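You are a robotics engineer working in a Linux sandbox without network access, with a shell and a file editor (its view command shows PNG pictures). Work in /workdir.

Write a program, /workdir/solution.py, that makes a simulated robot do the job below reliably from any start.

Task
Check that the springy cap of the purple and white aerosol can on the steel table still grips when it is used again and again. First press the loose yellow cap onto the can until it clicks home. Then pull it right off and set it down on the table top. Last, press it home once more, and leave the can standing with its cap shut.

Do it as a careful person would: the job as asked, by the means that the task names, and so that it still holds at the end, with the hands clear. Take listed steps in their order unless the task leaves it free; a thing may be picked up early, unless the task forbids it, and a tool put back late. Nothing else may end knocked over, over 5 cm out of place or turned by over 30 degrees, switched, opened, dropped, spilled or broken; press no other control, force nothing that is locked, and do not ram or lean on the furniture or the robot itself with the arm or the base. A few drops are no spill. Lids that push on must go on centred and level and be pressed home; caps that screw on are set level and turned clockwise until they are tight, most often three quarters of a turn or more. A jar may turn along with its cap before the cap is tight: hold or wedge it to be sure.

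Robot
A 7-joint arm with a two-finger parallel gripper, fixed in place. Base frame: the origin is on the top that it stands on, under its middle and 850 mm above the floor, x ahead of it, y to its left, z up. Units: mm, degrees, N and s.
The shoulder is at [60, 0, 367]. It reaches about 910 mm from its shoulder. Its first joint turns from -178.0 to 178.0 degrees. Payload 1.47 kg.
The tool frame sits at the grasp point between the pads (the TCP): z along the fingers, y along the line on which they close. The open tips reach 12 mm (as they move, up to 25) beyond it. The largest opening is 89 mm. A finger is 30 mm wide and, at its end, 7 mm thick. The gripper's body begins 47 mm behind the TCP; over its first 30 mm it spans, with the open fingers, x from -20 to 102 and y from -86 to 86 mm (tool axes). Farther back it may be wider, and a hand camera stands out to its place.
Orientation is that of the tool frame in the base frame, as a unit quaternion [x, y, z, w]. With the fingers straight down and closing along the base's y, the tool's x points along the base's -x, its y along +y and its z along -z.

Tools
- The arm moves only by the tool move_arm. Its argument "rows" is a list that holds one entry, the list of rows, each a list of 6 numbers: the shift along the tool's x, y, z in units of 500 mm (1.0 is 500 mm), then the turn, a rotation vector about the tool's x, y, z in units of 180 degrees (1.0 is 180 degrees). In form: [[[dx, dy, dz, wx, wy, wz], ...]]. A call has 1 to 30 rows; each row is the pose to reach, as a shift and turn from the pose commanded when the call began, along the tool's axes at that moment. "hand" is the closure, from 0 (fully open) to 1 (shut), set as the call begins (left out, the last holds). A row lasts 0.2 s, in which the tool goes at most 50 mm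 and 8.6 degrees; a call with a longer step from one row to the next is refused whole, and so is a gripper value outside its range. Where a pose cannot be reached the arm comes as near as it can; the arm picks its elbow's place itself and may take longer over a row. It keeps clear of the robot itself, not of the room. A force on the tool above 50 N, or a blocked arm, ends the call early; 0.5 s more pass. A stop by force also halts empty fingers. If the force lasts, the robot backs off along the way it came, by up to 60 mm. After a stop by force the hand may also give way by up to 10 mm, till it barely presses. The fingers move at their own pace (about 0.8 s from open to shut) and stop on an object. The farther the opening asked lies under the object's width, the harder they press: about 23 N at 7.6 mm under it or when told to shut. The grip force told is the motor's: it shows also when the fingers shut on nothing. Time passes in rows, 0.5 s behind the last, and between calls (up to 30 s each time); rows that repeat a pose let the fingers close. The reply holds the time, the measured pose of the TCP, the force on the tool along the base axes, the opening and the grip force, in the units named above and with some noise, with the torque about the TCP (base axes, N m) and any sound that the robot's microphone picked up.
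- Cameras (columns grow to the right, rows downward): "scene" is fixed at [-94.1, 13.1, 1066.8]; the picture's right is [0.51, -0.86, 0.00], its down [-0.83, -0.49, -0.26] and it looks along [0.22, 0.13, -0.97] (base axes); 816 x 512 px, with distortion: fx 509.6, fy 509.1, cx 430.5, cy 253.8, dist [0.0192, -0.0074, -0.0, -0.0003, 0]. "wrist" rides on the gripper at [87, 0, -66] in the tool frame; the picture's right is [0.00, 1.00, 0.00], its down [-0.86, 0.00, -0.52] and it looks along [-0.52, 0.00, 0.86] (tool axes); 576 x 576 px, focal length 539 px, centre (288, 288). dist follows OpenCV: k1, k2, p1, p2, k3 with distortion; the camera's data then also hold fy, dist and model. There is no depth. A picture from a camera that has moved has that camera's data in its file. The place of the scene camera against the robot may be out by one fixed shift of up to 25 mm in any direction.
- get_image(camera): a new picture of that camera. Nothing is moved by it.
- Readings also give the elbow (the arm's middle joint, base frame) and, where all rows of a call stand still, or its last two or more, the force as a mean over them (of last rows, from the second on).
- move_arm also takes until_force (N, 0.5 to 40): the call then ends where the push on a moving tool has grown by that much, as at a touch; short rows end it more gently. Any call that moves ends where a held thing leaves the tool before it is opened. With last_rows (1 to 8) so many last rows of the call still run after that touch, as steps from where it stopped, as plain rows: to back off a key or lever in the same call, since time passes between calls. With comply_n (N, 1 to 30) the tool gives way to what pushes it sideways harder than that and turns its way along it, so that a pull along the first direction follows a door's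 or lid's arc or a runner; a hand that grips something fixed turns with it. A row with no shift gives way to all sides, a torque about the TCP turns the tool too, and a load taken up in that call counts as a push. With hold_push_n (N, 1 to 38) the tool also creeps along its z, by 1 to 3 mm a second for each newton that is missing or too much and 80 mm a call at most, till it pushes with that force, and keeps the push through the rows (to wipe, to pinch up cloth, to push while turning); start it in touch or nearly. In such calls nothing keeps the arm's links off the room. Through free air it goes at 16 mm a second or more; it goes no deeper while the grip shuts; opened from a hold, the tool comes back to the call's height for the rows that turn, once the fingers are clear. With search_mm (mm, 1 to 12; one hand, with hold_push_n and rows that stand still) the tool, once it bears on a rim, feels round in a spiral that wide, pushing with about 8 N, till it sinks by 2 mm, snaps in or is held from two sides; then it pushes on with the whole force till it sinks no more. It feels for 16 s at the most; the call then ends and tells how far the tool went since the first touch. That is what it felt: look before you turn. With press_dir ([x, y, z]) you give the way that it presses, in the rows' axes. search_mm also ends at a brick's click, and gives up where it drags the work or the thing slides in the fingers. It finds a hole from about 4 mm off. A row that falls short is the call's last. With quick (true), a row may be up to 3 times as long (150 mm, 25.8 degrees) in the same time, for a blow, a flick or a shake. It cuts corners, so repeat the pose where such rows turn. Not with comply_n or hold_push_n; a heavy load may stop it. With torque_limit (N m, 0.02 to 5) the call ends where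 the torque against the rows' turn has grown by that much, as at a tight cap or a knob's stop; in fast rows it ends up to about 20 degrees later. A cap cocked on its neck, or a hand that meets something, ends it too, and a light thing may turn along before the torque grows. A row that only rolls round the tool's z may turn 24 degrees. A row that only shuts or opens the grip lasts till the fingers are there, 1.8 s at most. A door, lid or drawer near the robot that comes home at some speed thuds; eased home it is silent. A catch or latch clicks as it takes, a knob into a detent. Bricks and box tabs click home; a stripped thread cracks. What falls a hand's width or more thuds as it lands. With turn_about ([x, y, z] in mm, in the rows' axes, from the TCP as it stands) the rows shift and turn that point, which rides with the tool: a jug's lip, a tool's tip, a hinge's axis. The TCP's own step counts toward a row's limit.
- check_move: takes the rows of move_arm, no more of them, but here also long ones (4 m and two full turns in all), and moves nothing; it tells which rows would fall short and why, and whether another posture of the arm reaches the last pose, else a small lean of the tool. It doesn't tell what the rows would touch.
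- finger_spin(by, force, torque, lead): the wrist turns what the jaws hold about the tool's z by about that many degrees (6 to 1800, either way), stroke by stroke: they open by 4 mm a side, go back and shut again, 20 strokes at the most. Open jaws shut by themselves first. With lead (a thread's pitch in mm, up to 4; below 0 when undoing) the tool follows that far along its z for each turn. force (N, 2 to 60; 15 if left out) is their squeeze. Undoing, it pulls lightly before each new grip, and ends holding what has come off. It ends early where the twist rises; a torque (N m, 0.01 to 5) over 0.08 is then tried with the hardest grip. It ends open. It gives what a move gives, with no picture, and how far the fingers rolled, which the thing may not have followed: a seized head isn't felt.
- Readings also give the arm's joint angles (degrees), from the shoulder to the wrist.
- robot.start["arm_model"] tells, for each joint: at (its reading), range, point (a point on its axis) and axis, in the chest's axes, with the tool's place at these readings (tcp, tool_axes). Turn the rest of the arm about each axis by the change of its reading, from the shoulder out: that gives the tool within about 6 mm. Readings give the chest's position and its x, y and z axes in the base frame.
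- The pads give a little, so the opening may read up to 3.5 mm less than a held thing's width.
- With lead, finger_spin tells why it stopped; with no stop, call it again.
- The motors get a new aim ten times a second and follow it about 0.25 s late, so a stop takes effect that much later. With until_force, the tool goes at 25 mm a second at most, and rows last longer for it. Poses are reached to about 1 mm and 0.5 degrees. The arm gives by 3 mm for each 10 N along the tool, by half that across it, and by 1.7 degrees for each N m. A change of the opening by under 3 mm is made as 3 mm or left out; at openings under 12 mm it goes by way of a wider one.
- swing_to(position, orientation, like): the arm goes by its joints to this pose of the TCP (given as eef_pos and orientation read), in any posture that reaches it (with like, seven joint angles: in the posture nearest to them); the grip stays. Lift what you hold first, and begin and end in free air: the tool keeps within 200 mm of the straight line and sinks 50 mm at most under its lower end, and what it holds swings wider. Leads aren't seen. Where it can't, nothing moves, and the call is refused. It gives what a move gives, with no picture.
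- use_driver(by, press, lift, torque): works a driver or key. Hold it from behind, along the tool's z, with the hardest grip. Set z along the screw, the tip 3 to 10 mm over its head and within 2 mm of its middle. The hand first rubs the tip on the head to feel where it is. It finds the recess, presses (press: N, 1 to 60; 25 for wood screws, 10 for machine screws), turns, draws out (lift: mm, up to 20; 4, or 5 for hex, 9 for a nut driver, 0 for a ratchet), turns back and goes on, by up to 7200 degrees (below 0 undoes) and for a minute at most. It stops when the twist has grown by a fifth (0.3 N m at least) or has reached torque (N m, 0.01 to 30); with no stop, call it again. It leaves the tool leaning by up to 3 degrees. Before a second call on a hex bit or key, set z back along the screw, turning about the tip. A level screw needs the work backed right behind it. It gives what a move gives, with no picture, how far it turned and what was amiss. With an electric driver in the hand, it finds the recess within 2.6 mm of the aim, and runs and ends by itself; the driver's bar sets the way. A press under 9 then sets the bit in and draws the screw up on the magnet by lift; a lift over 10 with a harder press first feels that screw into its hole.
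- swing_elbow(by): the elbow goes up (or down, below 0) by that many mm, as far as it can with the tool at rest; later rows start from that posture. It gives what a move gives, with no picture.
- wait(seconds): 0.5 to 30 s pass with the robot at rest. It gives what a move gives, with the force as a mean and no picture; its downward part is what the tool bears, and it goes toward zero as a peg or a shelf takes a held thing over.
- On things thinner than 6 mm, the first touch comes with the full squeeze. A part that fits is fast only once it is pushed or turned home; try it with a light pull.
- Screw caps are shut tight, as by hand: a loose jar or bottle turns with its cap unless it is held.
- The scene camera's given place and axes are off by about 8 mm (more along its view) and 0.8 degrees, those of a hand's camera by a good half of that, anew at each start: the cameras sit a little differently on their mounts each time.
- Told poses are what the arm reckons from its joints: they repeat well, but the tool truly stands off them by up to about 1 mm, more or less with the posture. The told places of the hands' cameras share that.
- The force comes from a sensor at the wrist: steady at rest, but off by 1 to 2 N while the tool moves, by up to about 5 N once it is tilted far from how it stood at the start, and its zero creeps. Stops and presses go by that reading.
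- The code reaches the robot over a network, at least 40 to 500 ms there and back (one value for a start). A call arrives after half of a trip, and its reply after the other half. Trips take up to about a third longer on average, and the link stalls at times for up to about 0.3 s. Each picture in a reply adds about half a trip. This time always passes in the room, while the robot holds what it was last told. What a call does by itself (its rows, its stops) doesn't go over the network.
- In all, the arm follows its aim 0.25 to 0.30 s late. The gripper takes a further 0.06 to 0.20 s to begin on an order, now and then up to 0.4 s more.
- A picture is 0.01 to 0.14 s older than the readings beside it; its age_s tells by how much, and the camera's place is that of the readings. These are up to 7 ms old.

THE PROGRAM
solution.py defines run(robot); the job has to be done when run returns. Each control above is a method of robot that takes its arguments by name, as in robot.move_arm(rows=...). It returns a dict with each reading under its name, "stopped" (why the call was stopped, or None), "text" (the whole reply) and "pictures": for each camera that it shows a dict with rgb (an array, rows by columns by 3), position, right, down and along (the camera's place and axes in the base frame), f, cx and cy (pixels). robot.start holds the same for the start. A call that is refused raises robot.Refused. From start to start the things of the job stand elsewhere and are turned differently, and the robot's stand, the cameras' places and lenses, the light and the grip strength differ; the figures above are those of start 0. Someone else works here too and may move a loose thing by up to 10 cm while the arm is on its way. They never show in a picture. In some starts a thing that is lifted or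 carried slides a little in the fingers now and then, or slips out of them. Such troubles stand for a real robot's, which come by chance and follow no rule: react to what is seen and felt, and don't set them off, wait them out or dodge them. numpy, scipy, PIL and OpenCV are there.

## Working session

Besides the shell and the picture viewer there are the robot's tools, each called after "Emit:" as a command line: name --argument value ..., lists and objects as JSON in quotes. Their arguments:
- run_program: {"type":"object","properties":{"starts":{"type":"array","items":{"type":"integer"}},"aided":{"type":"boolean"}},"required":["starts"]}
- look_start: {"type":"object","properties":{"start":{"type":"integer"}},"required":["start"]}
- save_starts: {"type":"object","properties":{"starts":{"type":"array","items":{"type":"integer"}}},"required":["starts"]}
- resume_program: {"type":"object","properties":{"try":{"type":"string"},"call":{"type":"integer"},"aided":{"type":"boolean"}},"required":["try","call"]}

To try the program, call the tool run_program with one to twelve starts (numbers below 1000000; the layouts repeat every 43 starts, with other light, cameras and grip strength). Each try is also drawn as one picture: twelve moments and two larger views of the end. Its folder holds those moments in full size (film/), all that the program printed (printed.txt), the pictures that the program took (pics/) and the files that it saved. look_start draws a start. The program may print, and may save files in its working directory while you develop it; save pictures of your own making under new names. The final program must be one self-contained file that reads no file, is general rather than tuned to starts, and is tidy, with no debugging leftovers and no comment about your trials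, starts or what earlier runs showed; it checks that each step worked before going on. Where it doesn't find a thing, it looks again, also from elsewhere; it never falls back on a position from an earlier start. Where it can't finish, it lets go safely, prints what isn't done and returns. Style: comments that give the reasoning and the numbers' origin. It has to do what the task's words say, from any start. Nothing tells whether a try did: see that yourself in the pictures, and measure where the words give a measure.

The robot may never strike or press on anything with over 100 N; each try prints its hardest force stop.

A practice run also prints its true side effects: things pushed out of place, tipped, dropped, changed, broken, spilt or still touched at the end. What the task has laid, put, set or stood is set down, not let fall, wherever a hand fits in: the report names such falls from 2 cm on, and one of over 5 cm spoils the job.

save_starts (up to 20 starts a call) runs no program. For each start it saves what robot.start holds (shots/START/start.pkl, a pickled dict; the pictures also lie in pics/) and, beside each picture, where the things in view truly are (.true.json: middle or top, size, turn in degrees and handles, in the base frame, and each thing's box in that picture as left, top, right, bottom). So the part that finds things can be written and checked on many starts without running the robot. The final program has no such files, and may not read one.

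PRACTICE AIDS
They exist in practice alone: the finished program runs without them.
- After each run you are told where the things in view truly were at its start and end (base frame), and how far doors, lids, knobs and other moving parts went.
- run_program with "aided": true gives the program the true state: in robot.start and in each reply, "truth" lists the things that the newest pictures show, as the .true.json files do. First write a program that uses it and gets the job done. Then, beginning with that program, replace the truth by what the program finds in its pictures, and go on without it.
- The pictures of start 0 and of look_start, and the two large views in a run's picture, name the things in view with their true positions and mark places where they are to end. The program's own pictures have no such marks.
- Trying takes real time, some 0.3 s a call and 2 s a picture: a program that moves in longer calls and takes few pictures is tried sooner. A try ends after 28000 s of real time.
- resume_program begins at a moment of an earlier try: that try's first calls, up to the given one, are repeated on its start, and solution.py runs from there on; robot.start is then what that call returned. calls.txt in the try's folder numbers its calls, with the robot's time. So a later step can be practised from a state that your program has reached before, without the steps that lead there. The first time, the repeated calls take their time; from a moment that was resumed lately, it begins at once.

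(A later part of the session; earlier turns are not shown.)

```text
truly, at the end (base frame, mm): aerosol can middle [201.0, 187.0, 115.0], turned -7.0 degrees; lid middle [201.0, 187.0, 230.0], turned -151.0 degrees; white hand towel middle [170.0, 393.0, 272.0], its own corners [[105.0, 456.0, 73.0], [242.0, 331.0, 75.0], [246.0, 331.0, 107.0], [112.0, 464.0, 107.0]], 5% lying open; nail brush middle [177.0, 318.0, 15.0], turned -45.0 degrees; lever of the door to the golf den middle [460.0, -42.0, 92.0], turned to -0.0 degrees (shut 0.0, open 40.0)
truly, parts that move: lever of the door to the golf den turns from 0 (shut) to 40 (open) degrees: -0 at the start, -0 to -0 on the way, -0 at the end
251.6] F [0.4 0.  0. ] w 65.7 g 15.6   
82 press_cap/line_up PIC wrist [('aer', [175.0, 187.0, 115.0], 0), ('lid', [175.0, 186.0, 249.0], 0)]
     held [172.3 184.8 216.7] [-0.  0.] sup [1.  0.9 0.  0.9]
     can [173.  185.4  -1.4] [0.  0.1] sup [0.1 0.6 0.8 0.8 1.  1.  0.4 0.9]
     diff [-0.7 -1.  18.1]
83 t154 press_cap/line_up [174.  186.  251.5] F [ 0.4  0.2 -0.1] w 65.7 g 14.9   
84 press_cap/line_up PIC wrist [('aer', [175.0, 187.0, 115.0], 0), ('lid', [176.0, 186.0, 249.0], 0)]
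     held [173.3 185.8 216.3] [-0.1  0. ] sup [1.  0.9 0.  0.9]
     can [173.1 185.9  -1.8] [0.  0.1] sup [0.1 0.7 0.8 0.8 1.  1.  0.5 0.9]
     diff [ 0.1 -0.5 18.1]
85 t159 press_cap [174.9 187.6 232.3] F [ 0.3 -0.1  0.3] w 65.7 g 22.5  stopped in row 17: the force on the tool changed by as much as w ['heard: snap']
86 t161 press_cap/release/grip [174.8 186.4 232.2] F [ 0.3  0.1 -0.2] w 88.7 g 0.0   
87 t162 press_cap/release [173.7 186.4 295.4] F [ 0.3  0.  -0.2] w 88.7 g 0.0   
88 return_can/grip_can/over_shut_can PIC wrist [('aer', [175.0, 187.0, 115.0], 0), ('lid', [175.0, 187.0, 230.0], 0)]
     can [173.6 185.5  -1.3] [0.  0.1] sup [0.  0.7 0.8 0.8 0.9 0.4 0.6 0.9]
     seated [172.5 186.  196. ] [ 0.3 -0. ] sup [1.  1.  0.9 1. ]
     diff [-1.2  0.1 -2.6]
89 t164 return_can/grip_can [173.8 186.3 289.7] F [0.3 0.  0. ] w 88.3 g 0.1   
90 t167 return_can/grip_can [173.6 185.5 233.3] F [ 0.3  0.1 -0.1] w 88.3 g 0.0   
91 t169 return_can/grip_can/grip [173.7 185.7 233.6] F [0.4 0.6 0.5] w 65.7 g 22.7   
92 t171 return_can/lift [173.8 185.3 243.1] F [ 0.4 -0.1 -5. ] w 65.7 g 22.2   
93 t172 return_can/carry [176.1 184.5 243. ] F [ 0.1  0.  -5.2] w 65.7 g 22.7   
94 t173 return_can/carry [189.  185.3 243.2] F [ 0.5 -0.1 -5.1] w 65.7 g 23.0   
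95 t174 return_can/carry [198.8 186.4 243. ] F [ 0.4 -0.3 -4.7] w 65.7 g 22.8   
96 t177 return_can/stand_can [199.6 187.3 233.6] F [ 0.3  0.  -2.8] w 65.7 g 22.5  stopped in row 11: the force on the tool changed by as much as w 
97 t178 return_can/release/grip [199.  186.8 233.6] F [ 0.4 -0.  -0.4] w 88.3 g 0.0   
98 t180 return_can/release [199.1 185.9 295.4] F [0.5 0.1 0. ] w 88.3 g 0.1   
99 over_shut_can PIC wrist [('aer', [201.0, 187.0, 115.0], 0), ('lid', [201.0, 187.0, 230.0], 0)]
     can [198.9 186.3  -1.2] [0.1 0.1] sup [0.  0.7 0.8 0.8 1.  0.5 0.6 1. ]
     seated [197.8 187.1 195.9] [ 0.3 -0.2] sup [1.  0.9 1.  1. ]
     diff [-1.3  0.5 -2.9]
Done
100 t182 draw_in [181.9 162.8 319.6] F [ 0.2 -0.2  0.1] w 88.3 g 0.0

start 2: the program ran to its end; ended at 115 s after 64 calls; force stops 0; side effects: none; picture: runs/051_start2/film.png
truly, at the start (base frame, mm): aerosol can middle [169.0, 177.0, 115.0], turned -68.0 degrees; lid middle [92.0, 304.0, 30.0], turned -45.0 degrees; lever of the door to the golf den middle [496.0, -7.0, 92.0], turned to -0.0 degrees (shut 0.0, open 40.0); nail brush middle [212.0, 354.0, 15.0], turned -45.0 degrees; white hand towel middle [205.0, 428.0, 272.0], its own corners [[141.0, 491.0, 73.0], [278.0, 367.0, 75.0], [281.0, 366.0, 107.0], [148.0, 499.0, 107.0]], 5% lying open
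truly, at the end (base frame, mm): aerosol can middle [170.0, 178.0, 115.0], turned -67.0 degrees; lid middle [170.0, 178.0, 230.0], turned -69.0 degrees; white hand towel middle [205.0, 428.0, 272.0], its own corners [[141.0, 491.0, 73.0], [278.0, 367.0, 75.0], [281.0, 366.0, 107.0], [148.0, 499.0, 107.0]], 5% lying open; nail brush middle [212.0, 354.0, 15.0], turned -45.0 degrees; lever of the door to the golf den middle [496.0, -7.0, 92.0], turned to -0.0 degrees (shut 0.0, open 40.0)
truly, parts that move: lever of the door to the golf den turns from 0 (shut) to 40 (open) degrees: -0 at the start, -0 to -0 on the way, -0 at the end
[('aer', [170.0, 178.0, 115.0], 0), ('lid', [92.0, 305.0, 30.0], 0)]
     can None
     cap 0.99 [ 87.4 306.6  -1. ] [ 0.1 -0. ] sup [0.  0.8 1.  0.6]
47 t88 press_cap/pick_cap/grasp_cap [ 87.5 306.6  94.7] F [0.1 0.  0.3] w 88.7 g 0.1   
48 t91 press_cap/pick_cap/grasp_cap [ 87.9 307.   33. ] F [ 0.  -0.2  0.2] w 88.7 g 0.0   
49 t93 press_cap/pick_cap/grasp_cap/grip [ 87.7 306.8  33. ] F [-0.1 -0.3  0.5] w 60.9 g 4.0   
50 t94 press_cap/pick_cap/grasp_cap [ 87.8 306.7  78.5] F [0.  0.1 0.1] w 60.9 g 4.2   
51 t97 press_cap/go_over/draw_in [ 76.  178.8 319. ] F [-0.1  0.   0.1] w 60.9 g 4.4 [ 82 -51   2 156   1  86  -2]  
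52 t99 press_cap/go_over/swing_to [151.  155.1 320. ] F [0.  0.1 0.2] w 60.9 g 4.6 [ 58 -51   1 156   1  87  -1]  
54 t100 press_cap/go_over [165.7 183.3 304.9] F [ 0.  -0.1  0.5] w 60.9 g 4.0 [ 58 -42   2 154   1  80  -1]  
55 press_cap/line_up PIC wrist [('aer', [170.0, 178.0, 115.0], 0), ('lid', [164.0, 182.0, 302.0], 0)]
     held [162.4 186.2 273.1] [-0.3  0.1] sup [1.  0.8 0.  0.7]
     can [166.6 182.3  -0.4] [ 0.  -0.1] sup [0.  0.8 0.8 0.6 0.9 0.9 0.7 1. ]
     diff [-4.3  4.2 73.5]
56 t104 press_cap/line_up [170.  178.6 249.1] F [-0.2 -0.1  0.2] w 64.4 g 14.7   
57 press_cap/line_up PIC wrist [('aer', [170.0, 178.0, 115.0], 0), ('lid', [169.0, 177.0, 247.0], 0)]
     held [165.6 180.1 215.8] [-0.2  0.1] sup [1.  0.8 0.  0.8]
     can [166.1 181.7  -0.5] [ 0.2 -0. ] sup [0.1 1.  0.7 0.6 0.9 0.9 0.5 1. ]
     diff [-1.1 -1.5 16.3]
58 t106 press_cap/line_up [170.4 179.6 251.3] F [-0.1 -0.2  0. ] w 64.4 g 14.7   
59 press_cap/line_up PIC wrist [('aer', [170.0, 178.0, 115.0], 0), ('lid', [170.0, 179.0, 249.0], 0)]
     held [165.9 181.3 217.9] [-0.1  0.2] sup [1.  0.8 0.  0.8]
     can [165.9 181.8  -0.4] [ 0.2 -0. ] sup [0.1 0.9 0.8 0.6 1.  0.9 0.6 1. ]
     diff [-0.5 -0.5 18.3]
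60 t110 press_cap [171.2 180.9 232.3] F [-0.1 -0.5  0.3] w 64.4 g 25.7  stopped in row 17: the force on the tool changed by as much as w ['heard: snap']
61 t112 press_cap/release/grip [170.5 179.7 232.3] F [-0.1 -0.1  0.2] w 88.4 g 0.2   
62 t114 press_cap/release [170.9 179.9 295.1] F [-0.1  0.   0.1] w 88.7 g 0.0   
63 over_shut_can PIC wrist [('aer', [170.0, 178.0, 115.0], 0), ('lid', [170.0, 178.0, 230.0], 0)]
     can [166.3 182.3  -0.3] [ 0.1 -0.1] sup [0.  0.8 0.8 0.6 1.  0.9 0.6 1. ]
     seated [166.1 181.  197.4] [0.3 0.6] sup [0.6 0.8 1.  1. ]
     diff [-0.4 -1.  -2.3]
Done
64 t115 draw_in [154.8 153.1 320. ] F [-0.4 -0.2  0.9] w 88.7 g 0.0

start 4: the program ran to its end; ended at 160 s after 102 calls; force stops 0; side effects: none; picture: runs/051_start4/film.png
truly, at the start (base frame, mm): aerosol can middle [105.0, -238.0, 115.0], turned -33.0 degrees; steel side table top [153.0, -87.0, 0.0], turned -135.0 degrees; white hand towel middle [393.0, -241.0, 272.0], its own corners [[456.0, -176.0, 73.0], [331.0, -313.0, 75.0], [331.0, -317.0, 107.0], [464.0, -183.0, 107.0]], 5% lying open; lid middle [269.0, -127.0, 30.0], turned -135.0 degrees; nail brush middle [318.0, -247.0, 15.0], turned -135.0 degrees
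truly, at the end (base frame, mm): aerosol can middle [105.0, -238.0, 115.0], turned -33.0 degrees; steel side table top [153.0, -87.0, 0.0], turned -135.0 degrees; white hand towel middle [393.0, -241.0, 272.0], its own corners [[456.0, -176.0, 73.0], [331.0, -313.0, 75.0], [331.0, -317.0, 107.0], [464.0, -183.0, 107.0]], 5% lying open; lid middle [328.0, -177.0, 44.0], turned -149.0 degrees; nail brush middle [319.0, -248.0, 15.0], turned -136.0 degrees
note PIC wrist [('aer', [105.0, -238.0, 115.0], 0)]
     can [  98.8 -235.4   -0.2] [0.3 0. ] sup [0.9 0.9 0.8 0.7 0.7 0.9 0.6 0.3]
     seated None
     cap 0.00 None
87 press_cap/pick_cap/grasp_cap/find PIC scene [('aer', [105.0, -238.0, 115.0], 0), ('lid', [328.0, -177.0, 44.0], 141)]
88 t139 press_cap/pick_cap/grasp_cap/find/swing_to [274.7   6.3 320.2] F [-0.2 -0.2 -0.1] w 88.8 g 0.0 [ 15 -54   0 159 -12  78 -74]  
89 press_cap/pick_cap/grasp_cap/find/note PIC wrist [('aer', [105.0, -238.0, 115.0], 0), ('lid', [328.0, -177.0, 44.0], 141)]
     can [  98.8 -239.9   -0.3] [ 0.4 -0. ] sup [0.9 0.4 0.7 0.7 0.5 0.  0.1 1. ]
     seated None
     cap 0.61 [ 320.  -182.2   59.8] [ 0.1 -0. ] sup [0.1 0.5 0.9 0.6]
90 t142 press_cap/pick_cap/grasp_cap/go_over/swing_to [ 264.7 -143.2  320.1] F [0. 0. 0.] w 88.8 g 0.0 [  -3  -66  -26  163  -29   70 -154]  
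92 t144 press_cap/pick_cap/grasp_cap/go_over [ 319.8 -182.5  269.6] F [-0.1 -0.1  0. ] w 88.8 g 0.0 [   2  -43  -37  160  -35   50 -154]  
93 t150 press_cap/pick_cap/grasp_cap [ 320.3 -182.5  140. ] F [ 0.1 -0.2  0.1] w 88.8 g 0.2   
94 press_cap/pick_cap/grasp_cap/note PIC wrist [('aer', [105.0, -238.0, 115.0], 0), ('lid', [328.0, -177.0, 44.0], 141)]
     can None
     cap 0.00 None
95 press_cap/pick_cap/grasp_cap/find PIC scene [('aer', [105.0, -238.0, 115.0], 0), ('lid', [328.0, -177.0, 44.0], 141)]
96 t153 press_cap/pick_cap/grasp_cap/find/draw_in [ 264.1 -143.5  319.5] F [-0.1 -0.2  0.3] w 88.8 g 0.1   
97 t156 press_cap/pick_cap/grasp_cap/find/swing_to [ 202.7 -161.   319.6] F [0.2 0.2 0.1] w 88.8 g 0.2 [ -8 -57 -21 158 -28  85 -56]  
98 press_cap/pick_cap/grasp_cap/find/note PIC wrist [('aer', [105.0, -238.0, 115.0], 0)]
     can [  98.7 -235.1   -0.5] [ 0.3 -0. ] sup [0.9 0.9 0.8 0.7 0.6 0.8 0.6 0.3]
     seated None
     cap 0.00 None
99 press_cap/pick_cap/grasp_cap/find PIC scene [('aer', [105.0, -238.0, 115.0], 0), ('lid', [328.0, -177.0, 44.0], 141)]
100 t158 press_cap/pick_cap/grasp_cap/find/swing_to [274.9   6.5 319.9] F [ 0.  -0.3  0. ] w 88.8 g 0.1 [ 15 -54   0 159 -12  78 -74]  
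101 press_cap/pick_cap/grasp_cap/find/note PIC wrist [('aer', [105.0, -238.0, 115.0], 0), ('lid', [328.0, -177.0, 44.0], 141)]
     can [  99.1 -239.7   -0.5] [ 0.4 -0. ] sup [0.9 0.4 0.7 0.8 0.6 0.  0.2 1. ]
     seated None
     cap 0.62 [ 319.6 -181.4   59.9] [ 0.1 -0. ] sup [0.1 0.7 1.  0.6]
Not done: the cap could not be picked up
102 t160 give_up/let_go/grip [274.8   6.1 319.8] F [-0.1 -0.2  0.1] w 88.8 g 0.1

start 5: the program ran to its end; ended at 322 s after 164 calls; force stops 0; side effects: none; picture: runs/051_start5/film.png
truly, at the start (base frame, mm): aerosol can middle [225.0, -128.0, 115.0], turned 177.0 degrees; steel side table top [170.0, 47.0, 0.0], turned -90.0 degrees; white hand towel middle [448.0, 107.0, 272.0], its own corners [[447.0, 198.0, 73.0], [456.0, 13.0, 75.0], [458.0, 10.0, 107.0], [457.0, 198.0, 107.0]], 5% lying open; lid middle [280.0, 100.0, 30.0], turned -90.0 degrees; paper roll of the paper towel holder middle [420.0, 135.0, 826.0], turned to 0.0 degrees (shut 0.0, open 360.0); nail brush middle [400.0, 50.0, 15.0], turned -90.0 degrees
truly, at the end (base frame, mm): aerosol can middle [226.0, -129.0, 115.0], turned 173.0 degrees; steel side table top [170.0, 47.0, 0.0], turned -90.0 degrees; lid middle [226.0, -129.0, 230.0], turned 92.0 degrees; white hand towel middle [448.0, 107.0, 272.0], its own corners [[447.0, 198.0, 73.0], [456.0, 13.0, 75.0], [458.0, 10.0, 107.0], [457.0, 198.0, 107.0]], 5% lying open; nail brush middle [400.0, 50.0, 15.0], turned -90.0 degrees; lever of the door to the golf den middle [345.0, -405.0, 92.0], turned to -0.0 degrees (shut 0.0, open 40.0)
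truly, parts that move: paper roll of the paper towel holder turns from 0 (shut) to 360 (open) degrees: 0 at the start, 0 to 0 on the way, 0 at the end; lever of the door to the golf den turns from 0 (shut) to 40 (open) degrees: -0 at the start, -0 to -0 on the way, -0 at the end
.  0.8 0.  0.8]
     can [ 172.3 -113.6    5.9] [ 0.3 -0.2] sup [0.2 1.  0.9 0.9 1.  1.  0.4 1. ]
     diff [-2.3  2.1 15.2]
146 t291 press_cap/line_up [ 171.9 -113.4  254.7] F [ 0.3  0.3 -0.5] w 64.3 g 12.8   
147 press_cap/line_up PIC wrist [('aer', [170.0, -111.0, 115.0], 0), ('lid', [171.0, -112.0, 248.0], 4)]
     held [ 173.  -113.8  224.2] [ 3.1 -3.1] sup [1.  0.8 0.  0.8]
     can [ 172.4 -113.8    6.7] [ 0.2 -0.1] sup [0.3 0.9 0.8 1.  0.9 0.9 0.1 0.9]
     diff [-0.3  0.6 17.5]
148 t296 press_cap [ 172.1 -114.1  233.6] F [-0.1  0.6 -2.6] w 64.3 g 20.3  stopped in row 16: the force on the tool changed by as much as w ['heard: snap']
149 t298 press_cap/release/grip [ 172.  -113.7  234.7] F [-0.1  0.5 -0.6] w 88.8 g 0.0   
150 t299 press_cap/release [ 171.6 -113.2  295.1] F [-0.1  0.5 -0.5] w 88.8 g 0.0   
151 return_can/grip_can/over_shut_can PIC wrist [('aer', [169.0, -111.0, 115.0], 0), ('lid', [169.0, -111.0, 230.0], 0)]
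     can [ 172.3 -113.9    4.6] [ 0.2 -0.1] sup [0.  0.9 0.9 0.9 0.9 0.9 0.4 1. ]
     seated [ 172.6 -114.   204.8] [ 0.8 -0.5] sup [0.5 0.9 1.  1. ]
     diff [-0.2  0.4  0.2]
152 t301 return_can/grip_can [ 173.3 -115.2  290.1] F [-0.2  0.5 -0.3] w 88.8 g 0.1   
153 t305 return_can/grip_can [ 171.9 -114.6  233.1] F [ 0.1  0.4 -0.1] w 88.8 g 0.1   
154 t307 return_can/grip_can/grip [ 172.  -114.6  233.3] F [0.6 0.9 0.1] w 64.3 g 19.2   
155 t309 return_can/lift [ 172.7 -114.4  242.6] F [ 0.2  0.6 -5.3] w 64.3 g 19.7   
156 t310 return_can/carry [ 176.7 -117.5  243. ] F [-0.2  0.3 -5.5] w 64.3 g 18.8   
157 t311 return_can/carry [ 195.  -121.9  242.6] F [-0.4  0.5 -5.2] w 64.3 g 19.2   
158 t312 return_can/carry [ 213.4 -126.4  242.5] F [ 0.2  0.6 -5.1] w 64.3 g 19.1   
159 t314 return_can/carry [ 230.4 -132.   243.1] F [ 0.1  0.7 -5.2] w 64.3 g 19.1   
160 t316 return_can/stand_can [ 231.6 -132.   233.3] F [-0.2  0.2 -3.1] w 64.3 g 18.8  stopped in row 10: the force on the tool changed by as much as w 
161 t318 return_can/release/grip [ 230.4 -131.7  233.4] F [-0.2  0.3 -0.8] w 88.8 g 0.1   
162 t320 return_can/release [ 230.6 -131.8  295.3] F [-0.2  0.2 -0.4] w 88.8 g 0.0   
163 over_shut_can PIC wrist [('aer', [226.0, -129.0, 115.0], 0), ('lid', [226.0, -129.0, 230.0], 0)]
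     can [ 229.3 -131.     6.1] [ 0.3 -0.1] sup [0.  1.  0.8 0.9 0.9 0.7 0.5 0.9]
     seated [ 229.9 -131.2  204.7] [ 0.9 -0.4] sup [0.5 1.  0.9 1. ]
     diff [-0.4  0.2 -1.4]
Done
164 t322 draw_in [ 202.5 -110.9  319.4] F [ 0.2  0.3 -0.3] w 88.8 g 0.0

start 6: the program ran to its end; ended at 88 s after 57 calls; force stops 0; side effects: none; picture: runs/051_start6/film.png
truly, at the start (base frame, mm): aerosol can middle [263.0, 233.0, 115.0], turned 166.0 degrees; white hand towel middle [170.0, 393.0, 272.0], its own corners [[105.0, 456.0, 73.0], [242.0, 331.0, 75.0], [246.0, 331.0, 107.0], [112.0, 464.0, 107.0]], 5% lying open; lid middle [56.0, 269.0, 30.0], turned -45.0 degrees; nail brush middle [177.0, 318.0, 15.0], turned -45.0 degrees
truly, at the end (base frame, mm): aerosol can middle [263.0, 233.0, 115.0], turned 166.0 degrees; lid middle [263.0, 233.0, 230.0], turned 100.0 degrees; white hand towel middle [170.0, 393.0, 272.0], its own corners [[105.0, 456.0, 73.0], [242.0, 331.0, 75.0], [246.0, 331.0, 107.0], [112.0, 464.0, 107.0]], 5% lying open; nail brush middle [177.0, 318.0, 15.0], turned -45.0 degrees; lever of the door to the golf den middle [460.0, -42.0, 92.0], turned to -0.0 degrees (shut 0.0, open 40.0)
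truly, parts that move: lever of the door to the golf den turns from 0 (shut) to 40 (open) degrees: -0 at the start, -0 to -0 on the way, -0 at the end
. ]
41 pull_cap/grip_can/over_shut_can/find PIC scene [('aer', [263.0, 233.0, 115.0], 0), ('lid', [263.0, 233.0, 230.0], 0)]
42 t67 pull_cap/grip_can/over_shut_can/find/draw_in [221.9 189.7 319.8] F [ 0.4 -0.2  0. ] w 88.8 g 0.0   
43 t70 pull_cap/grip_can/over_shut_can/find/swing_to [ 68.6 214.9 319.9] F [0.  0.  0.6] w 88.8 g 0.1 [ 99 -54   1 159 -11  77 -76]  
44 pull_cap/grip_can/over_shut_can/find/note PIC wrist [('aer', [263.0, 233.0, 115.0], 0), ('lid', [263.0, 233.0, 230.0], 0)]
     can [256.6 230.9  -4.3] [-0.2  0.5] sup [1.  1.  0.7 0.8 0.8 1.  0.5 1. ]
     seated [263.3 233.  190.2] [1.  0.6] sup [1. 1. 1. 1.]
     diff [ 7.5  0.3 -5.5]
     cap 0.98 [263.3 233.  190.2] [1.  0.6] sup [1. 1. 1. 1.]
45 t73 pull_cap/grip_can/over_shut_can/go_over/swing_to [222.3 190.6 320. ] F [ 0.2 -0.4  0.1] w 88.8 g 0.1 [  80  -65  -24  163  -28   70 -155]  
47 t74 pull_cap/grip_can/over_shut_can/go_over [257.  230.5 295.5] F [0.3 0.  0.1] w 88.8 g 0.0 [  83  -49  -32  160  -31   56 -155]  
48 pull_cap/grip_can/over_shut_can PIC wrist [('aer', [263.0, 233.0, 115.0], 0), ('lid', [263.0, 233.0, 230.0], 0)]
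     can [259.4 227.7   2.1] [-0.2  0.5] sup [0.  0.9 0.8 0.9 0.9 0.7 0.6 0.8]
     seated [262.  233.4 192.7] [-0.4  0.4] sup [0.7 1.  1.  1. ]
     diff [ 3.4  4.1 -9.4]
49 pull_cap/grip_can/over_shut_can/find PIC scene [('aer', [263.0, 233.0, 115.0], 0), ('lid', [263.0, 233.0, 230.0], 0)]
50 t77 pull_cap/grip_can/over_shut_can/find/draw_in [222.4 190.  319.8] F [ 0.5 -0.5  0. ] w 88.8 g 0.1   
51 t80 pull_cap/grip_can/over_shut_can/find/swing_to [ 68.6 215.2 319.5] F [ 0.  -0.2  0.3] w 88.8 g 0.1 [ 99 -54   1 159 -11  77 -76]  
52 pull_cap/grip_can/over_shut_can/find/note PIC wrist [('aer', [263.0, 233.0, 115.0], 0), ('lid', [263.0, 233.0, 230.0], 0)]
     can [256.8 231.1  -4.4] [-0.2  0.5] sup [1.  1.  0.8 0.8 0.9 1.  0.5 1. ]
     seated [263.3 233.2 190.4] [1.  0.6] sup [1. 1. 1. 1.]
     diff [ 7.2  0.3 -5.2]
     cap 0.98 [263.3 233.2 190.4] [1.  0.6] sup [1. 1. 1. 1.]
53 t83 pull_cap/grip_can/over_shut_can/go_over/swing_to [222.2 190.5 319.8] F [ 0.3 -0.3  0.1] w 88.8 g 0.0 [  80  -65  -25  163  -27   70 -156]  
55 t84 pull_cap/grip_can/over_shut_can/go_over [257.4 231.  295.8] F [ 0.4 -0.2  0.4] w 88.8 g 0.0 [  82  -49  -31  160  -31   56 -155]  
Not done: the can is not seen standing with its cap shut
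56 t86 give_up/let_go/grip [257.1 230.8 295.7] F [ 0.4 -0.3  0.1] w 88.8 g 0.1   
57 t87 draw_in [222.  190.  319.8] F [0.7 0.2 0.8] w 88.8 g 0.0

start 7: the program ran to its end; ended at 214 s after 107 calls; force stops 0; side effects: none; picture: runs/051_start7/film.png
truly, at the start (base frame, mm): aerosol can middle [205.0, 142.0, 115.0], turned -130.0 degrees; white hand towel middle [204.0, 429.0, 272.0], its own corners [[139.0, 492.0, 73.0], [277.0, 369.0, 74.0], [281.0, 368.0, 106.0], [146.0, 500.0, 108.0]], 5% lying open; paper roll of the paper towel holder middle [166.0, 428.0, 826.0], turned to 0.0 degrees (shut 0.0, open 360.0); lid middle [92.0, 304.0, 30.0], turned -45.0 degrees; nail brush middle [212.0, 354.0, 15.0], turned -45.0 degrees
truly, at the end (base frame, mm): aerosol can middle [203.0, 140.0, 115.0], turned -131.0 degrees; lid middle [203.0, 140.0, 230.0], turned -134.0 degrees; white hand towel middle [204.0, 429.0, 272.0], its own corners [[139.0, 492.0, 73.0], [277.0, 369.0, 74.0], [281.0, 368.0, 106.0], [146.0, 500.0, 108.0]], 5% lying open; nail brush middle [212.0, 354.0, 15.0], turned -45.0 degrees
truly, parts that move: paper roll of the paper towel holder turns from 0 (shut) to 360 (open) degrees: 0 at the start, 0 to 0 on the way, 0 at the end; lever of the door to the golf den turns from 0 (shut) to 40 (open) degrees: -0 at the start, -0 to -0 on the way, -0 at the end
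 w 64.4 g 17.2   
89 press_cap/line_up PIC wrist [('aer', [172.0, 143.0, 115.0], 0), ('lid', [171.0, 142.0, 246.0], 3)]
     held [176.3 142.9 218.7] [ 0.8 -0.7] sup [0.8 0.2 0.  0.8]
     can [178.5 145.5   4.3] [-0.2 -0. ] sup [0.1 0.9 0.7 1.  0.9 0.9 0.4 1. ]
     diff [-1.7 -2.5 14.3]
90 t184 press_cap/line_up [176.3 149.  256.2] F [-0.4  0.  -0.4] w 64.4 g 17.5   
91 press_cap/line_up PIC wrist [('aer', [172.0, 143.0, 115.0], 0), ('lid', [173.0, 145.0, 250.0], 3)]
     held [178.  145.8 223.8] [1.6 1.9] sup [1.  0.3 0.  0.8]
     can [178.4 145.3   4.2] [-0.1  0. ] sup [0.1 0.9 0.7 1.  0.9 0.9 0.6 0.9]
     diff [-0.   0.3 19.6]
92 t189 press_cap [178.5 151.2 236.9] F [-0.2 -0.6  0.9] w 64.4 g 27.8  stopped in row 16: the force on the tool changed by as much as w ['heard: snap']
93 t191 press_cap/release/grip [178.5 151.2 236.9] F [-0.2 -0.2  0.2] w 88.4 g 0.1   
94 t192 press_cap/release [178.4 151.7 294.6] F [-0.1 -0.1  0. ] w 88.4 g 0.0   
95 return_can/grip_can/over_shut_can PIC wrist [('aer', [172.0, 143.0, 115.0], 0), ('lid', [172.0, 143.0, 230.0], 0)]
     can [178.7 145.9   3.8] [-0.2 -0.1] sup [0.  0.8 0.7 0.9 0.9 0.8 0.7 0.7]
     seated [177.7 145.1 202.8] [0.2 0.6] sup [0.6 1.  1.  0.9]
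     diff [-0.2 -0.5 -1. ]
96 t194 return_can/grip_can [178.  145.7 290.2] F [-0.1 -0.3  0.2] w 88.4 g 0.1   
97 t198 return_can/grip_can [178.  145.1 232.7] F [-0.1 -0.1  0.1] w 88.4 g 0.1   
98 t200 return_can/grip_can/grip [177.8 145.5 233.2] F [-0.6  0.4  1.4] w 64.4 g 25.3   
99 t202 return_can/lift [177.9 145.3 243.1] F [-0.2 -0.7 -5. ] w 64.4 g 25.6   
100 t203 return_can/carry [177.1 143.9 242.7] F [-0.2 -0.6 -4.5] w 64.4 g 24.9   
101 t205 return_can/carry [194.  143.  243.5] F [ 0.4  0.2 -4.7] w 64.4 g 25.2   
102 t206 return_can/carry [210.3 142.8 243.4] F [-0.2 -0.2 -4.9] w 64.4 g 25.7   
103 t209 return_can/stand_can [210.9 143.7 233.5] F [-0.9 -0.2 -2.8] w 64.4 g 25.2  stopped in row 10: the force on the tool changed by as much as w 
104 t211 return_can/release/grip [210.3 142.7 233.4] F [-0.3 -0.2 -0.4] w 88.8 g 0.1   
105 t212 return_can/release [209.7 142.2 294.9] F [-0.2 -0.2  0. ] w 88.8 g 0.2   
106 over_shut_can PIC wrist [('aer', [203.0, 140.0, 115.0], 0), ('lid', [203.0, 140.0, 230.0], 0)]
     can [211.9 141.7   4.4] [-0.6  0.1] sup [0.  0.7 0.7 0.8 0.8 0.9 0.7 0.2]
     seated [209.6 141.5 203.1] [-0.2  0.6] sup [0.8 1.  1.  0.9]
     diff [-0.3 -0.6 -1.2]
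Done
107 t214 draw_in [190.8 124.2 319.5] F [-0.3 -0.4  0.1] w 88.8 g 0.1

start 8: the program ran to its end; ended at 240 s after 116 calls; force stops 0; side effects: none; picture: runs/051_start8/film.png
truly, at the start (base frame, mm): aerosol can middle [42.0, -170.0, 115.0], turned -64.0 degrees; white hand towel middle [108.0, -448.0, 272.0], its own corners [[198.0, -447.0, 73.0], [13.0, -456.0, 75.0], [10.0, -458.0, 107.0], [198.0, -457.0, 107.0]], 5% lying open; lid middle [100.0, -280.0, 30.0], turned -180.0 degrees; nail brush middle [50.0, -400.0, 15.0], turned -180.0 degrees
truly, at the end (base frame, mm): aerosol can middle [44.0, -160.0, 115.0], turned -62.0 degrees; lid middle [44.0, -160.0, 230.0], turned 96.0 degrees; white hand towel middle [108.0, -448.0, 272.0], its own corners [[198.0, -447.0, 73.0], [13.0, -456.0, 75.0], [10.0, -458.0, 107.0], [198.0, -457.0, 107.0]], 5% lying open; nail brush middle [50.0, -400.0, 15.0], turned -180.0 degrees
4 press_cap/pick_cap/grasp_cap/go_over [ 105.3 -283.5  269.6] F [ 1.1  0.3 -0.3] w 88.8 g 0.0 [-93 -30  19 153  -2  60 -65]  
99 t210 press_cap/pick_cap/grasp_cap [ 105.7 -283.7  139.8] F [ 0.8  0.5 -0.4] w 88.8 g 0.1   
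100 press_cap/pick_cap/grasp_cap/note PIC wrist [('aer', [44.0, -160.0, 115.0], 0), ('lid', [100.0, -281.0, 30.0], 0)]
     can None
     cap 0.98 [ 105.8 -283.9    8.3] [-0.   0.3] sup [0.1 1.  1.  0.8]
101 t212 press_cap/pick_cap/grasp_cap [ 105.8 -284.2   95.1] F [0.6 0.2 0.2] w 88.8 g 0.0   
102 t216 press_cap/pick_cap/grasp_cap [ 106.2 -283.3   33.1] F [ 0.8  0.4 -0.6] w 88.8 g 0.1   
103 t218 press_cap/pick_cap/grasp_cap/grip [ 106.3 -283.5   33.5] F [0.8 0.4 0.3] w 61.3 g 5.6   
104 t219 press_cap/pick_cap/grasp_cap [ 106.1 -283.3   77.6] F [ 1.   0.  -0.5] w 61.3 g 5.8   
105 t222 press_cap/go_over/draw_in [  93.1 -200.6  319.8] F [ 0.8  0.5 -0.3] w 61.3 g 5.8 [-90 -55  16 158   2  80 -70]  
106 t224 press_cap/go_over/swing_to [  38.6 -178.9  320. ] F [-0.3  0.2 -0.8] w 61.3 g 5.8 [-98 -51   1 156   1  87  -1]  
108 t226 press_cap/go_over [  41.  -164.1  305.3] F [-0.4  0.3 -0.4] w 61.3 g 5.8 [-98 -55   1 160   1  86   0]  
109 press_cap/line_up PIC wrist [('aer', [44.0, -160.0, 115.0], 0), ('lid', [42.0, -157.0, 302.0], 0)]
     held [  39.6 -162.2  281.1] [ 0.4 -0.7] sup [1.  0.5 0.  0.6]
     can [  40.7 -164.3    9.6] [ 0.3 -0.2] sup [0.  0.5 0.8 0.9 1.  0.9 0.7 0.9]
     diff [-2.1  2.9 71.6]
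110 t229 press_cap/line_up [  43.4 -166.6  251.9] F [-0.4  0.1 -0.6] w 66.1 g 18.0   
111 press_cap/line_up PIC wrist [('aer', [44.0, -160.0, 115.0], 0), ('lid', [44.0, -160.0, 249.0], 1)]
     held [  41.9 -164.9  228.8] [ 0.4 -1. ] sup [1.  0.6 0.  0.6]
     can [  40.9 -164.6   10. ] [ 0.3 -0.1] sup [0.2 0.6 0.8 0.8 1.  0.9 0.2 0.7]
     diff [ 0.1  0.1 18.9]
112 t234 press_cap [  43.1 -168.   232.3] F [-0.1  1.1  0.1] w 66.1 g 27.3  stopped in row 16: the force on the tool changed by as much as w ['heard: snap']
113 t236 press_cap/release/grip [  43.1 -167.2  232.4] F [-0.4  0.3 -0.3] w 88.8 g 0.0   
114 t238 press_cap/release [  43.5 -165.9  295.1] F [-0.6  0.3 -0.4] w 88.8 g 0.1   
115 over_shut_can PIC wrist [('aer', [44.0, -160.0, 115.0], 0), ('lid', [44.0, -160.0, 230.0], 0)]
     can [  40.6 -164.1    9.7] [ 0.3 -0.2] sup [0.  0.6 0.8 0.8 1.  0.9 0.7 0.7]
     seated [  41.5 -164.3  208. ] [ 0.1 -0.6] sup [0.7 0.9 1.  1. ]
     diff [-0.1  0.7 -1.7]
Done
116 t240 draw_in [  43.4 -165.5  320.1] F [ 0.2  0.6 -0.9] w 88.8 g 0.1

start 9: the program ran to its end; ended at 226 s after 136 calls; force stops 0; side effects: none; picture: runs/051_start9/film.png
truly, at the start (base frame, mm): aerosol can middle [355.0, 144.0, 115.0], turned -163.0 degrees; white hand towel middle [240.0, 393.0, 272.0], its own corners [[175.0, 457.0, 73.0], [312.0, 332.0, 75.0], [316.0, 331.0, 106.0], [182.0, 464.0, 107.0]], 5% lying open; lid middle [127.0, 269.0, 30.0], turned -45.0 degrees
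truly, at the end (base frame, mm): aerosol can middle [355.0, 146.0, 115.0], turned -168.0 degrees; lid middle [355.0, 146.0, 230.0], turned 80.0 degrees; white hand towel middle [240.0, 393.0, 272.0], its own corners [[175.0, 457.0, 73.0], [312.0, 332.0, 75.0], [316.0, 331.0, 106.0], [182.0, 464.0, 107.0]], 5% lying open; lever of the door to the golf den middle [531.0, -42.0, 92.0], turned to -0.0 degrees (shut 0.0, open 40.0); nail brush middle [247.0, 318.0, 15.0], turned -45.0 degrees
truly, parts that move: lever of the door to the golf den turns from 0 (shut) to 40 (open) degrees: -0 at the start, -0 to -0 on the way, -0 at the end
-0.5  0.3 -5.2] w 64.8 g 25.2   
110 t195 return_can/carry [193.8 103.4 243.3] F [-0.2  0.3 -4.7] w 64.8 g 25.6   
111 t196 return_can/carry [200.8 104.3 242.6] F [-0.3 -0.1 -5.1] w 64.8 g 24.9   
112 t198 return_can/carry [210.4 104.3 242.8] F [-0.3  0.2 -5.4] w 64.8 g 25.6   
113 t199 return_can/carry [217.7 104.4 242.7] F [-0.5  0.1 -5.1] w 64.8 g 25.6   
114 t200 return_can/carry [225.6 104.6 243.9] F [-0.4 -0.1 -5.1] w 64.8 g 25.1   
115 t201 return_can/carry [234.5 104.6 242.3] F [-0.3  0.3 -5.1] w 64.8 g 25.2   
116 t202 return_can/carry [242.5 105.2 244.1] F [-0.3 -0.2 -5. ] w 64.8 g 25.1   
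117 t203 return_can/carry [251.4 104.1 241.8] F [-0.3  0.2 -5. ] w 64.8 g 25.2   
118 t204 return_can/carry [258.2 105.2 243.6] F [-0.2  0.1 -5.2] w 64.8 g 24.8   
119 t206 return_can/carry [267.  104.9 243.1] F [ 0.1 -0.1 -5.1] w 64.8 g 25.1   
120 t206 return_can/carry [276.  104.4 242.6] F [-0.2 -0.2 -4.9] w 64.8 g 25.0   
121 t208 return_can/carry [281.9 108.6 242.7] F [-0.1 -0.1 -4.9] w 64.8 g 25.1   
122 t208 return_can/carry [290.5 112.1 243.4] F [-0.2  0.  -4.9] w 64.8 g 25.3   
123 t209 return_can/carry [296.9 115.7 242.4] F [-0.2 -0.1 -5.1] w 64.8 g 24.8   
124 t210 return_can/carry [305.6 118.7 243.6] F [-0.1 -0.2 -5. ] w 64.8 g 24.8   
125 t212 return_can/carry [311.3 122.4 242.5] F [-0.4 -0.3 -5. ] w 64.8 g 25.3   
126 t212 return_can/carry [319.8 126.5 243.5] F [-0.2 -0.1 -5. ] w 64.8 g 25.3   
127 t214 return_can/carry [326.7 130.1 242.6] F [-0.1 -0.2 -4.8] w 64.8 g 25.0   
128 t214 return_can/carry [334.5 133.5 243.3] F [ 0.  -0.3 -4.7] w 64.8 g 25.2   
129 t215 return_can/carry [341.4 136.9 242.7] F [ 0.2  0.1 -4.9] w 64.8 g 25.1   
130 t216 return_can/carry [349.  140.9 243.2] F [-0.2 -0.1 -5. ] w 64.8 g 24.9   
131 t217 return_can/carry [356.5 144.3 243.2] F [ 0.1 -0.1 -4.8] w 64.8 g 25.0   
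132 t220 return_can/stand_can [357.  145.  232.9] F [-0.1  0.2 -4.7] w 64.8 g 24.1  stopped in row 12: the force on the tool changed by as much as w 
133 t222 return_can/release/grip [356.3 144.5 232.9] F [ 0.1  0.  -0.6] w 88.9 g 0.1   
134 t224 return_can/release [356.1 144.3 294.8] F [0.1 0.  0. ] w 88.9 g 0.0   
135 over_shut_can PIC wrist [('aer', [355.0, 146.0, 115.0], 0), ('lid', [355.0, 146.0, 230.0], 0)]
     can [359.7 146.9   1.1] [-0.4 -0.1] sup [0.  0.6 0.8 0.8 0.3 0.6 0.5 0.4]
     seated [357.6 146.  203.1] [-0.8 -0.8] sup [0.6 1.  1.  1. ]
     diff [-0.9 -0.5  2. ]
Done
136 t226 draw_in [285.4 109.9 320.3] F [0.  0.3 0.2] w 88.9 g 0.0

start 10: the program ran to its end; ended at 204 s after 97 calls; force stops 0; side effects: none; picture: runs/051_start10/film.png
truly, at the start (base frame, mm): aerosol can middle [94.0, -189.0, 115.0], turned 151.0 degrees; white hand towel middle [108.0, -448.0, 272.0], its own corners [[198.0, -447.0, 73.0], [13.0, -456.0, 75.0], [10.0, -458.0, 107.0], [198.0, -457.0, 107.0]], 5% lying open; lid middle [100.0, -280.0, 30.0], turned -180.0 degrees; cold lever of the sink tap middle [606.0, -383.0, 138.0], turned to 0.0 degrees (shut 0.0, open 80.0)
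truly, at the end (base frame, mm): aerosol can middle [95.0, -187.0, 115.0], turned 149.0 degrees; lid middle [95.0, -187.0, 230.0], turned 178.0 degrees; white hand towel middle [108.0, -448.0, 272.0], its own corners [[198.0, -447.0, 73.0], [13.0, -456.0, 75.0], [10.0, -458.0, 107.0], [198.0, -457.0, 107.0]], 5% lying open; nail brush middle [50.0, -400.0, 15.0], turned -180.0 degrees
truly, parts that move: cold lever of the sink tap turns from 0 (shut) to 80 (open) degrees: 0 at the start, 0 to 0 on the way, 0 at the end
.7] F [-0.7  0.  -0.2] w 64.4 g 14.8   
80 press_cap/line_up PIC wrist [('aer', [98.0, -167.0, 115.0], 0), ('lid', [99.0, -165.0, 248.0], 0)]
     held [  95.3 -162.9  218.9] [-0.4 -0.1] sup [1.  0.7 0.  0.8]
     can [  96.4 -165.     2.4] [-0.4 -0.3] sup [0.1 1.  0.8 0.9 1.  0.8 0.7 0.9]
     diff [ 0.2  3.2 16.5]
81 t173 press_cap/line_up [  97.1 -163.2  251.3] F [-0.5 -0.1 -0.5] w 64.4 g 13.2   
82 press_cap/line_up PIC wrist [('aer', [98.0, -167.0, 115.0], 0), ('lid', [98.0, -167.0, 249.0], 0)]
     held [  95.2 -165.3  220.7] [-0.3 -0.1] sup [1.  0.7 0.  0.8]
     can [  96.5 -164.7    2.3] [-0.4 -0.3] sup [0.2 1.  0.8 1.  1.  0.8 0.8 0.9]
     diff [ 0.1  0.3 18.4]
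83 t178 press_cap [  97.1 -164.8  232. ] F [-0.5 -0.2 -0.4] w 64.4 g 21.6  stopped in row 16: the force on the tool changed by as much as w ['heard: snap']
84 t180 press_cap/release/grip [  97.2 -163.7  232.1] F [-0.7 -0.2 -0.3] w 88.8 g 0.1   
85 t182 press_cap/release [  97.1 -164.   295.6] F [-0.6  0.1 -0.5] w 88.8 g 0.1   
86 return_can/grip_can/over_shut_can PIC wrist [('aer', [98.0, -167.0, 115.0], 0), ('lid', [98.0, -167.0, 230.0], 0)]
     can [  96.9 -165.5    2.8] [-0.4 -0.2] sup [0.  0.9 0.8 0.8 1.  0.9 0.8 0.9]
     seated [  95.2 -165.2  200.4] [-0.2 -0.5] sup [0.5 0.9 1.  1. ]
     diff [-0.3  0.8 -2.4]
87 t184 return_can/grip_can [  95.7 -165.4  290. ] F [-0.4  0.1  0. ] w 88.8 g 0.0   
88 t188 return_can/grip_can [  95.3 -166.1  232.4] F [-0.5 -0.1 -0.3] w 88.8 g 0.1   
89 t190 return_can/grip_can/grip [  95.5 -166.2  232.7] F [0.1 0.1 0.5] w 64.4 g 19.7   
90 t193 return_can/lift [  95.1 -167.   242.7] F [-0.7 -0.  -5.1] w 64.4 g 19.5   
91 t194 return_can/carry [  95.3 -168.5  242.5] F [-0.7  0.1 -5.2] w 64.4 g 19.6   
92 t195 return_can/carry [  93.5 -187.7  242.3] F [-0.7  0.1 -5.3] w 64.4 g 20.4   
93 t198 return_can/stand_can [  93.6 -188.2  232.8] F [-0.6  0.6 -2.8] w 64.4 g 20.1  stopped in row 10: the force on the tool changed by as much as w 
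94 t200 return_can/release/grip [  92.9 -187.6  232.8] F [-0.7  0.1 -0.7] w 88.8 g 0.1   
95 t202 return_can/release [  92.8 -187.3  294.8] F [-0.6  0.  -0.3] w 88.8 g 0.1   
96 over_shut_can PIC wrist [('aer', [95.0, -187.0, 115.0], 0), ('lid', [95.0, -187.0, 230.0], 0)]
     can [  94.  -184.8    2.4] [-0.4 -0.2] sup [0.  1.  0.8 0.9 1.  0.7 0.8 0.9]
     seated [  92.2 -184.5  200.1] [-0.  -0.8] sup [0.6 0.7 0.9 1. ]
     diff [-0.3  1.  -2.3]
Done
97 t204 draw_in [  92.8 -187.   320.3] F [-0.6  0.1 -0.3] w 88.8 g 0.1
```

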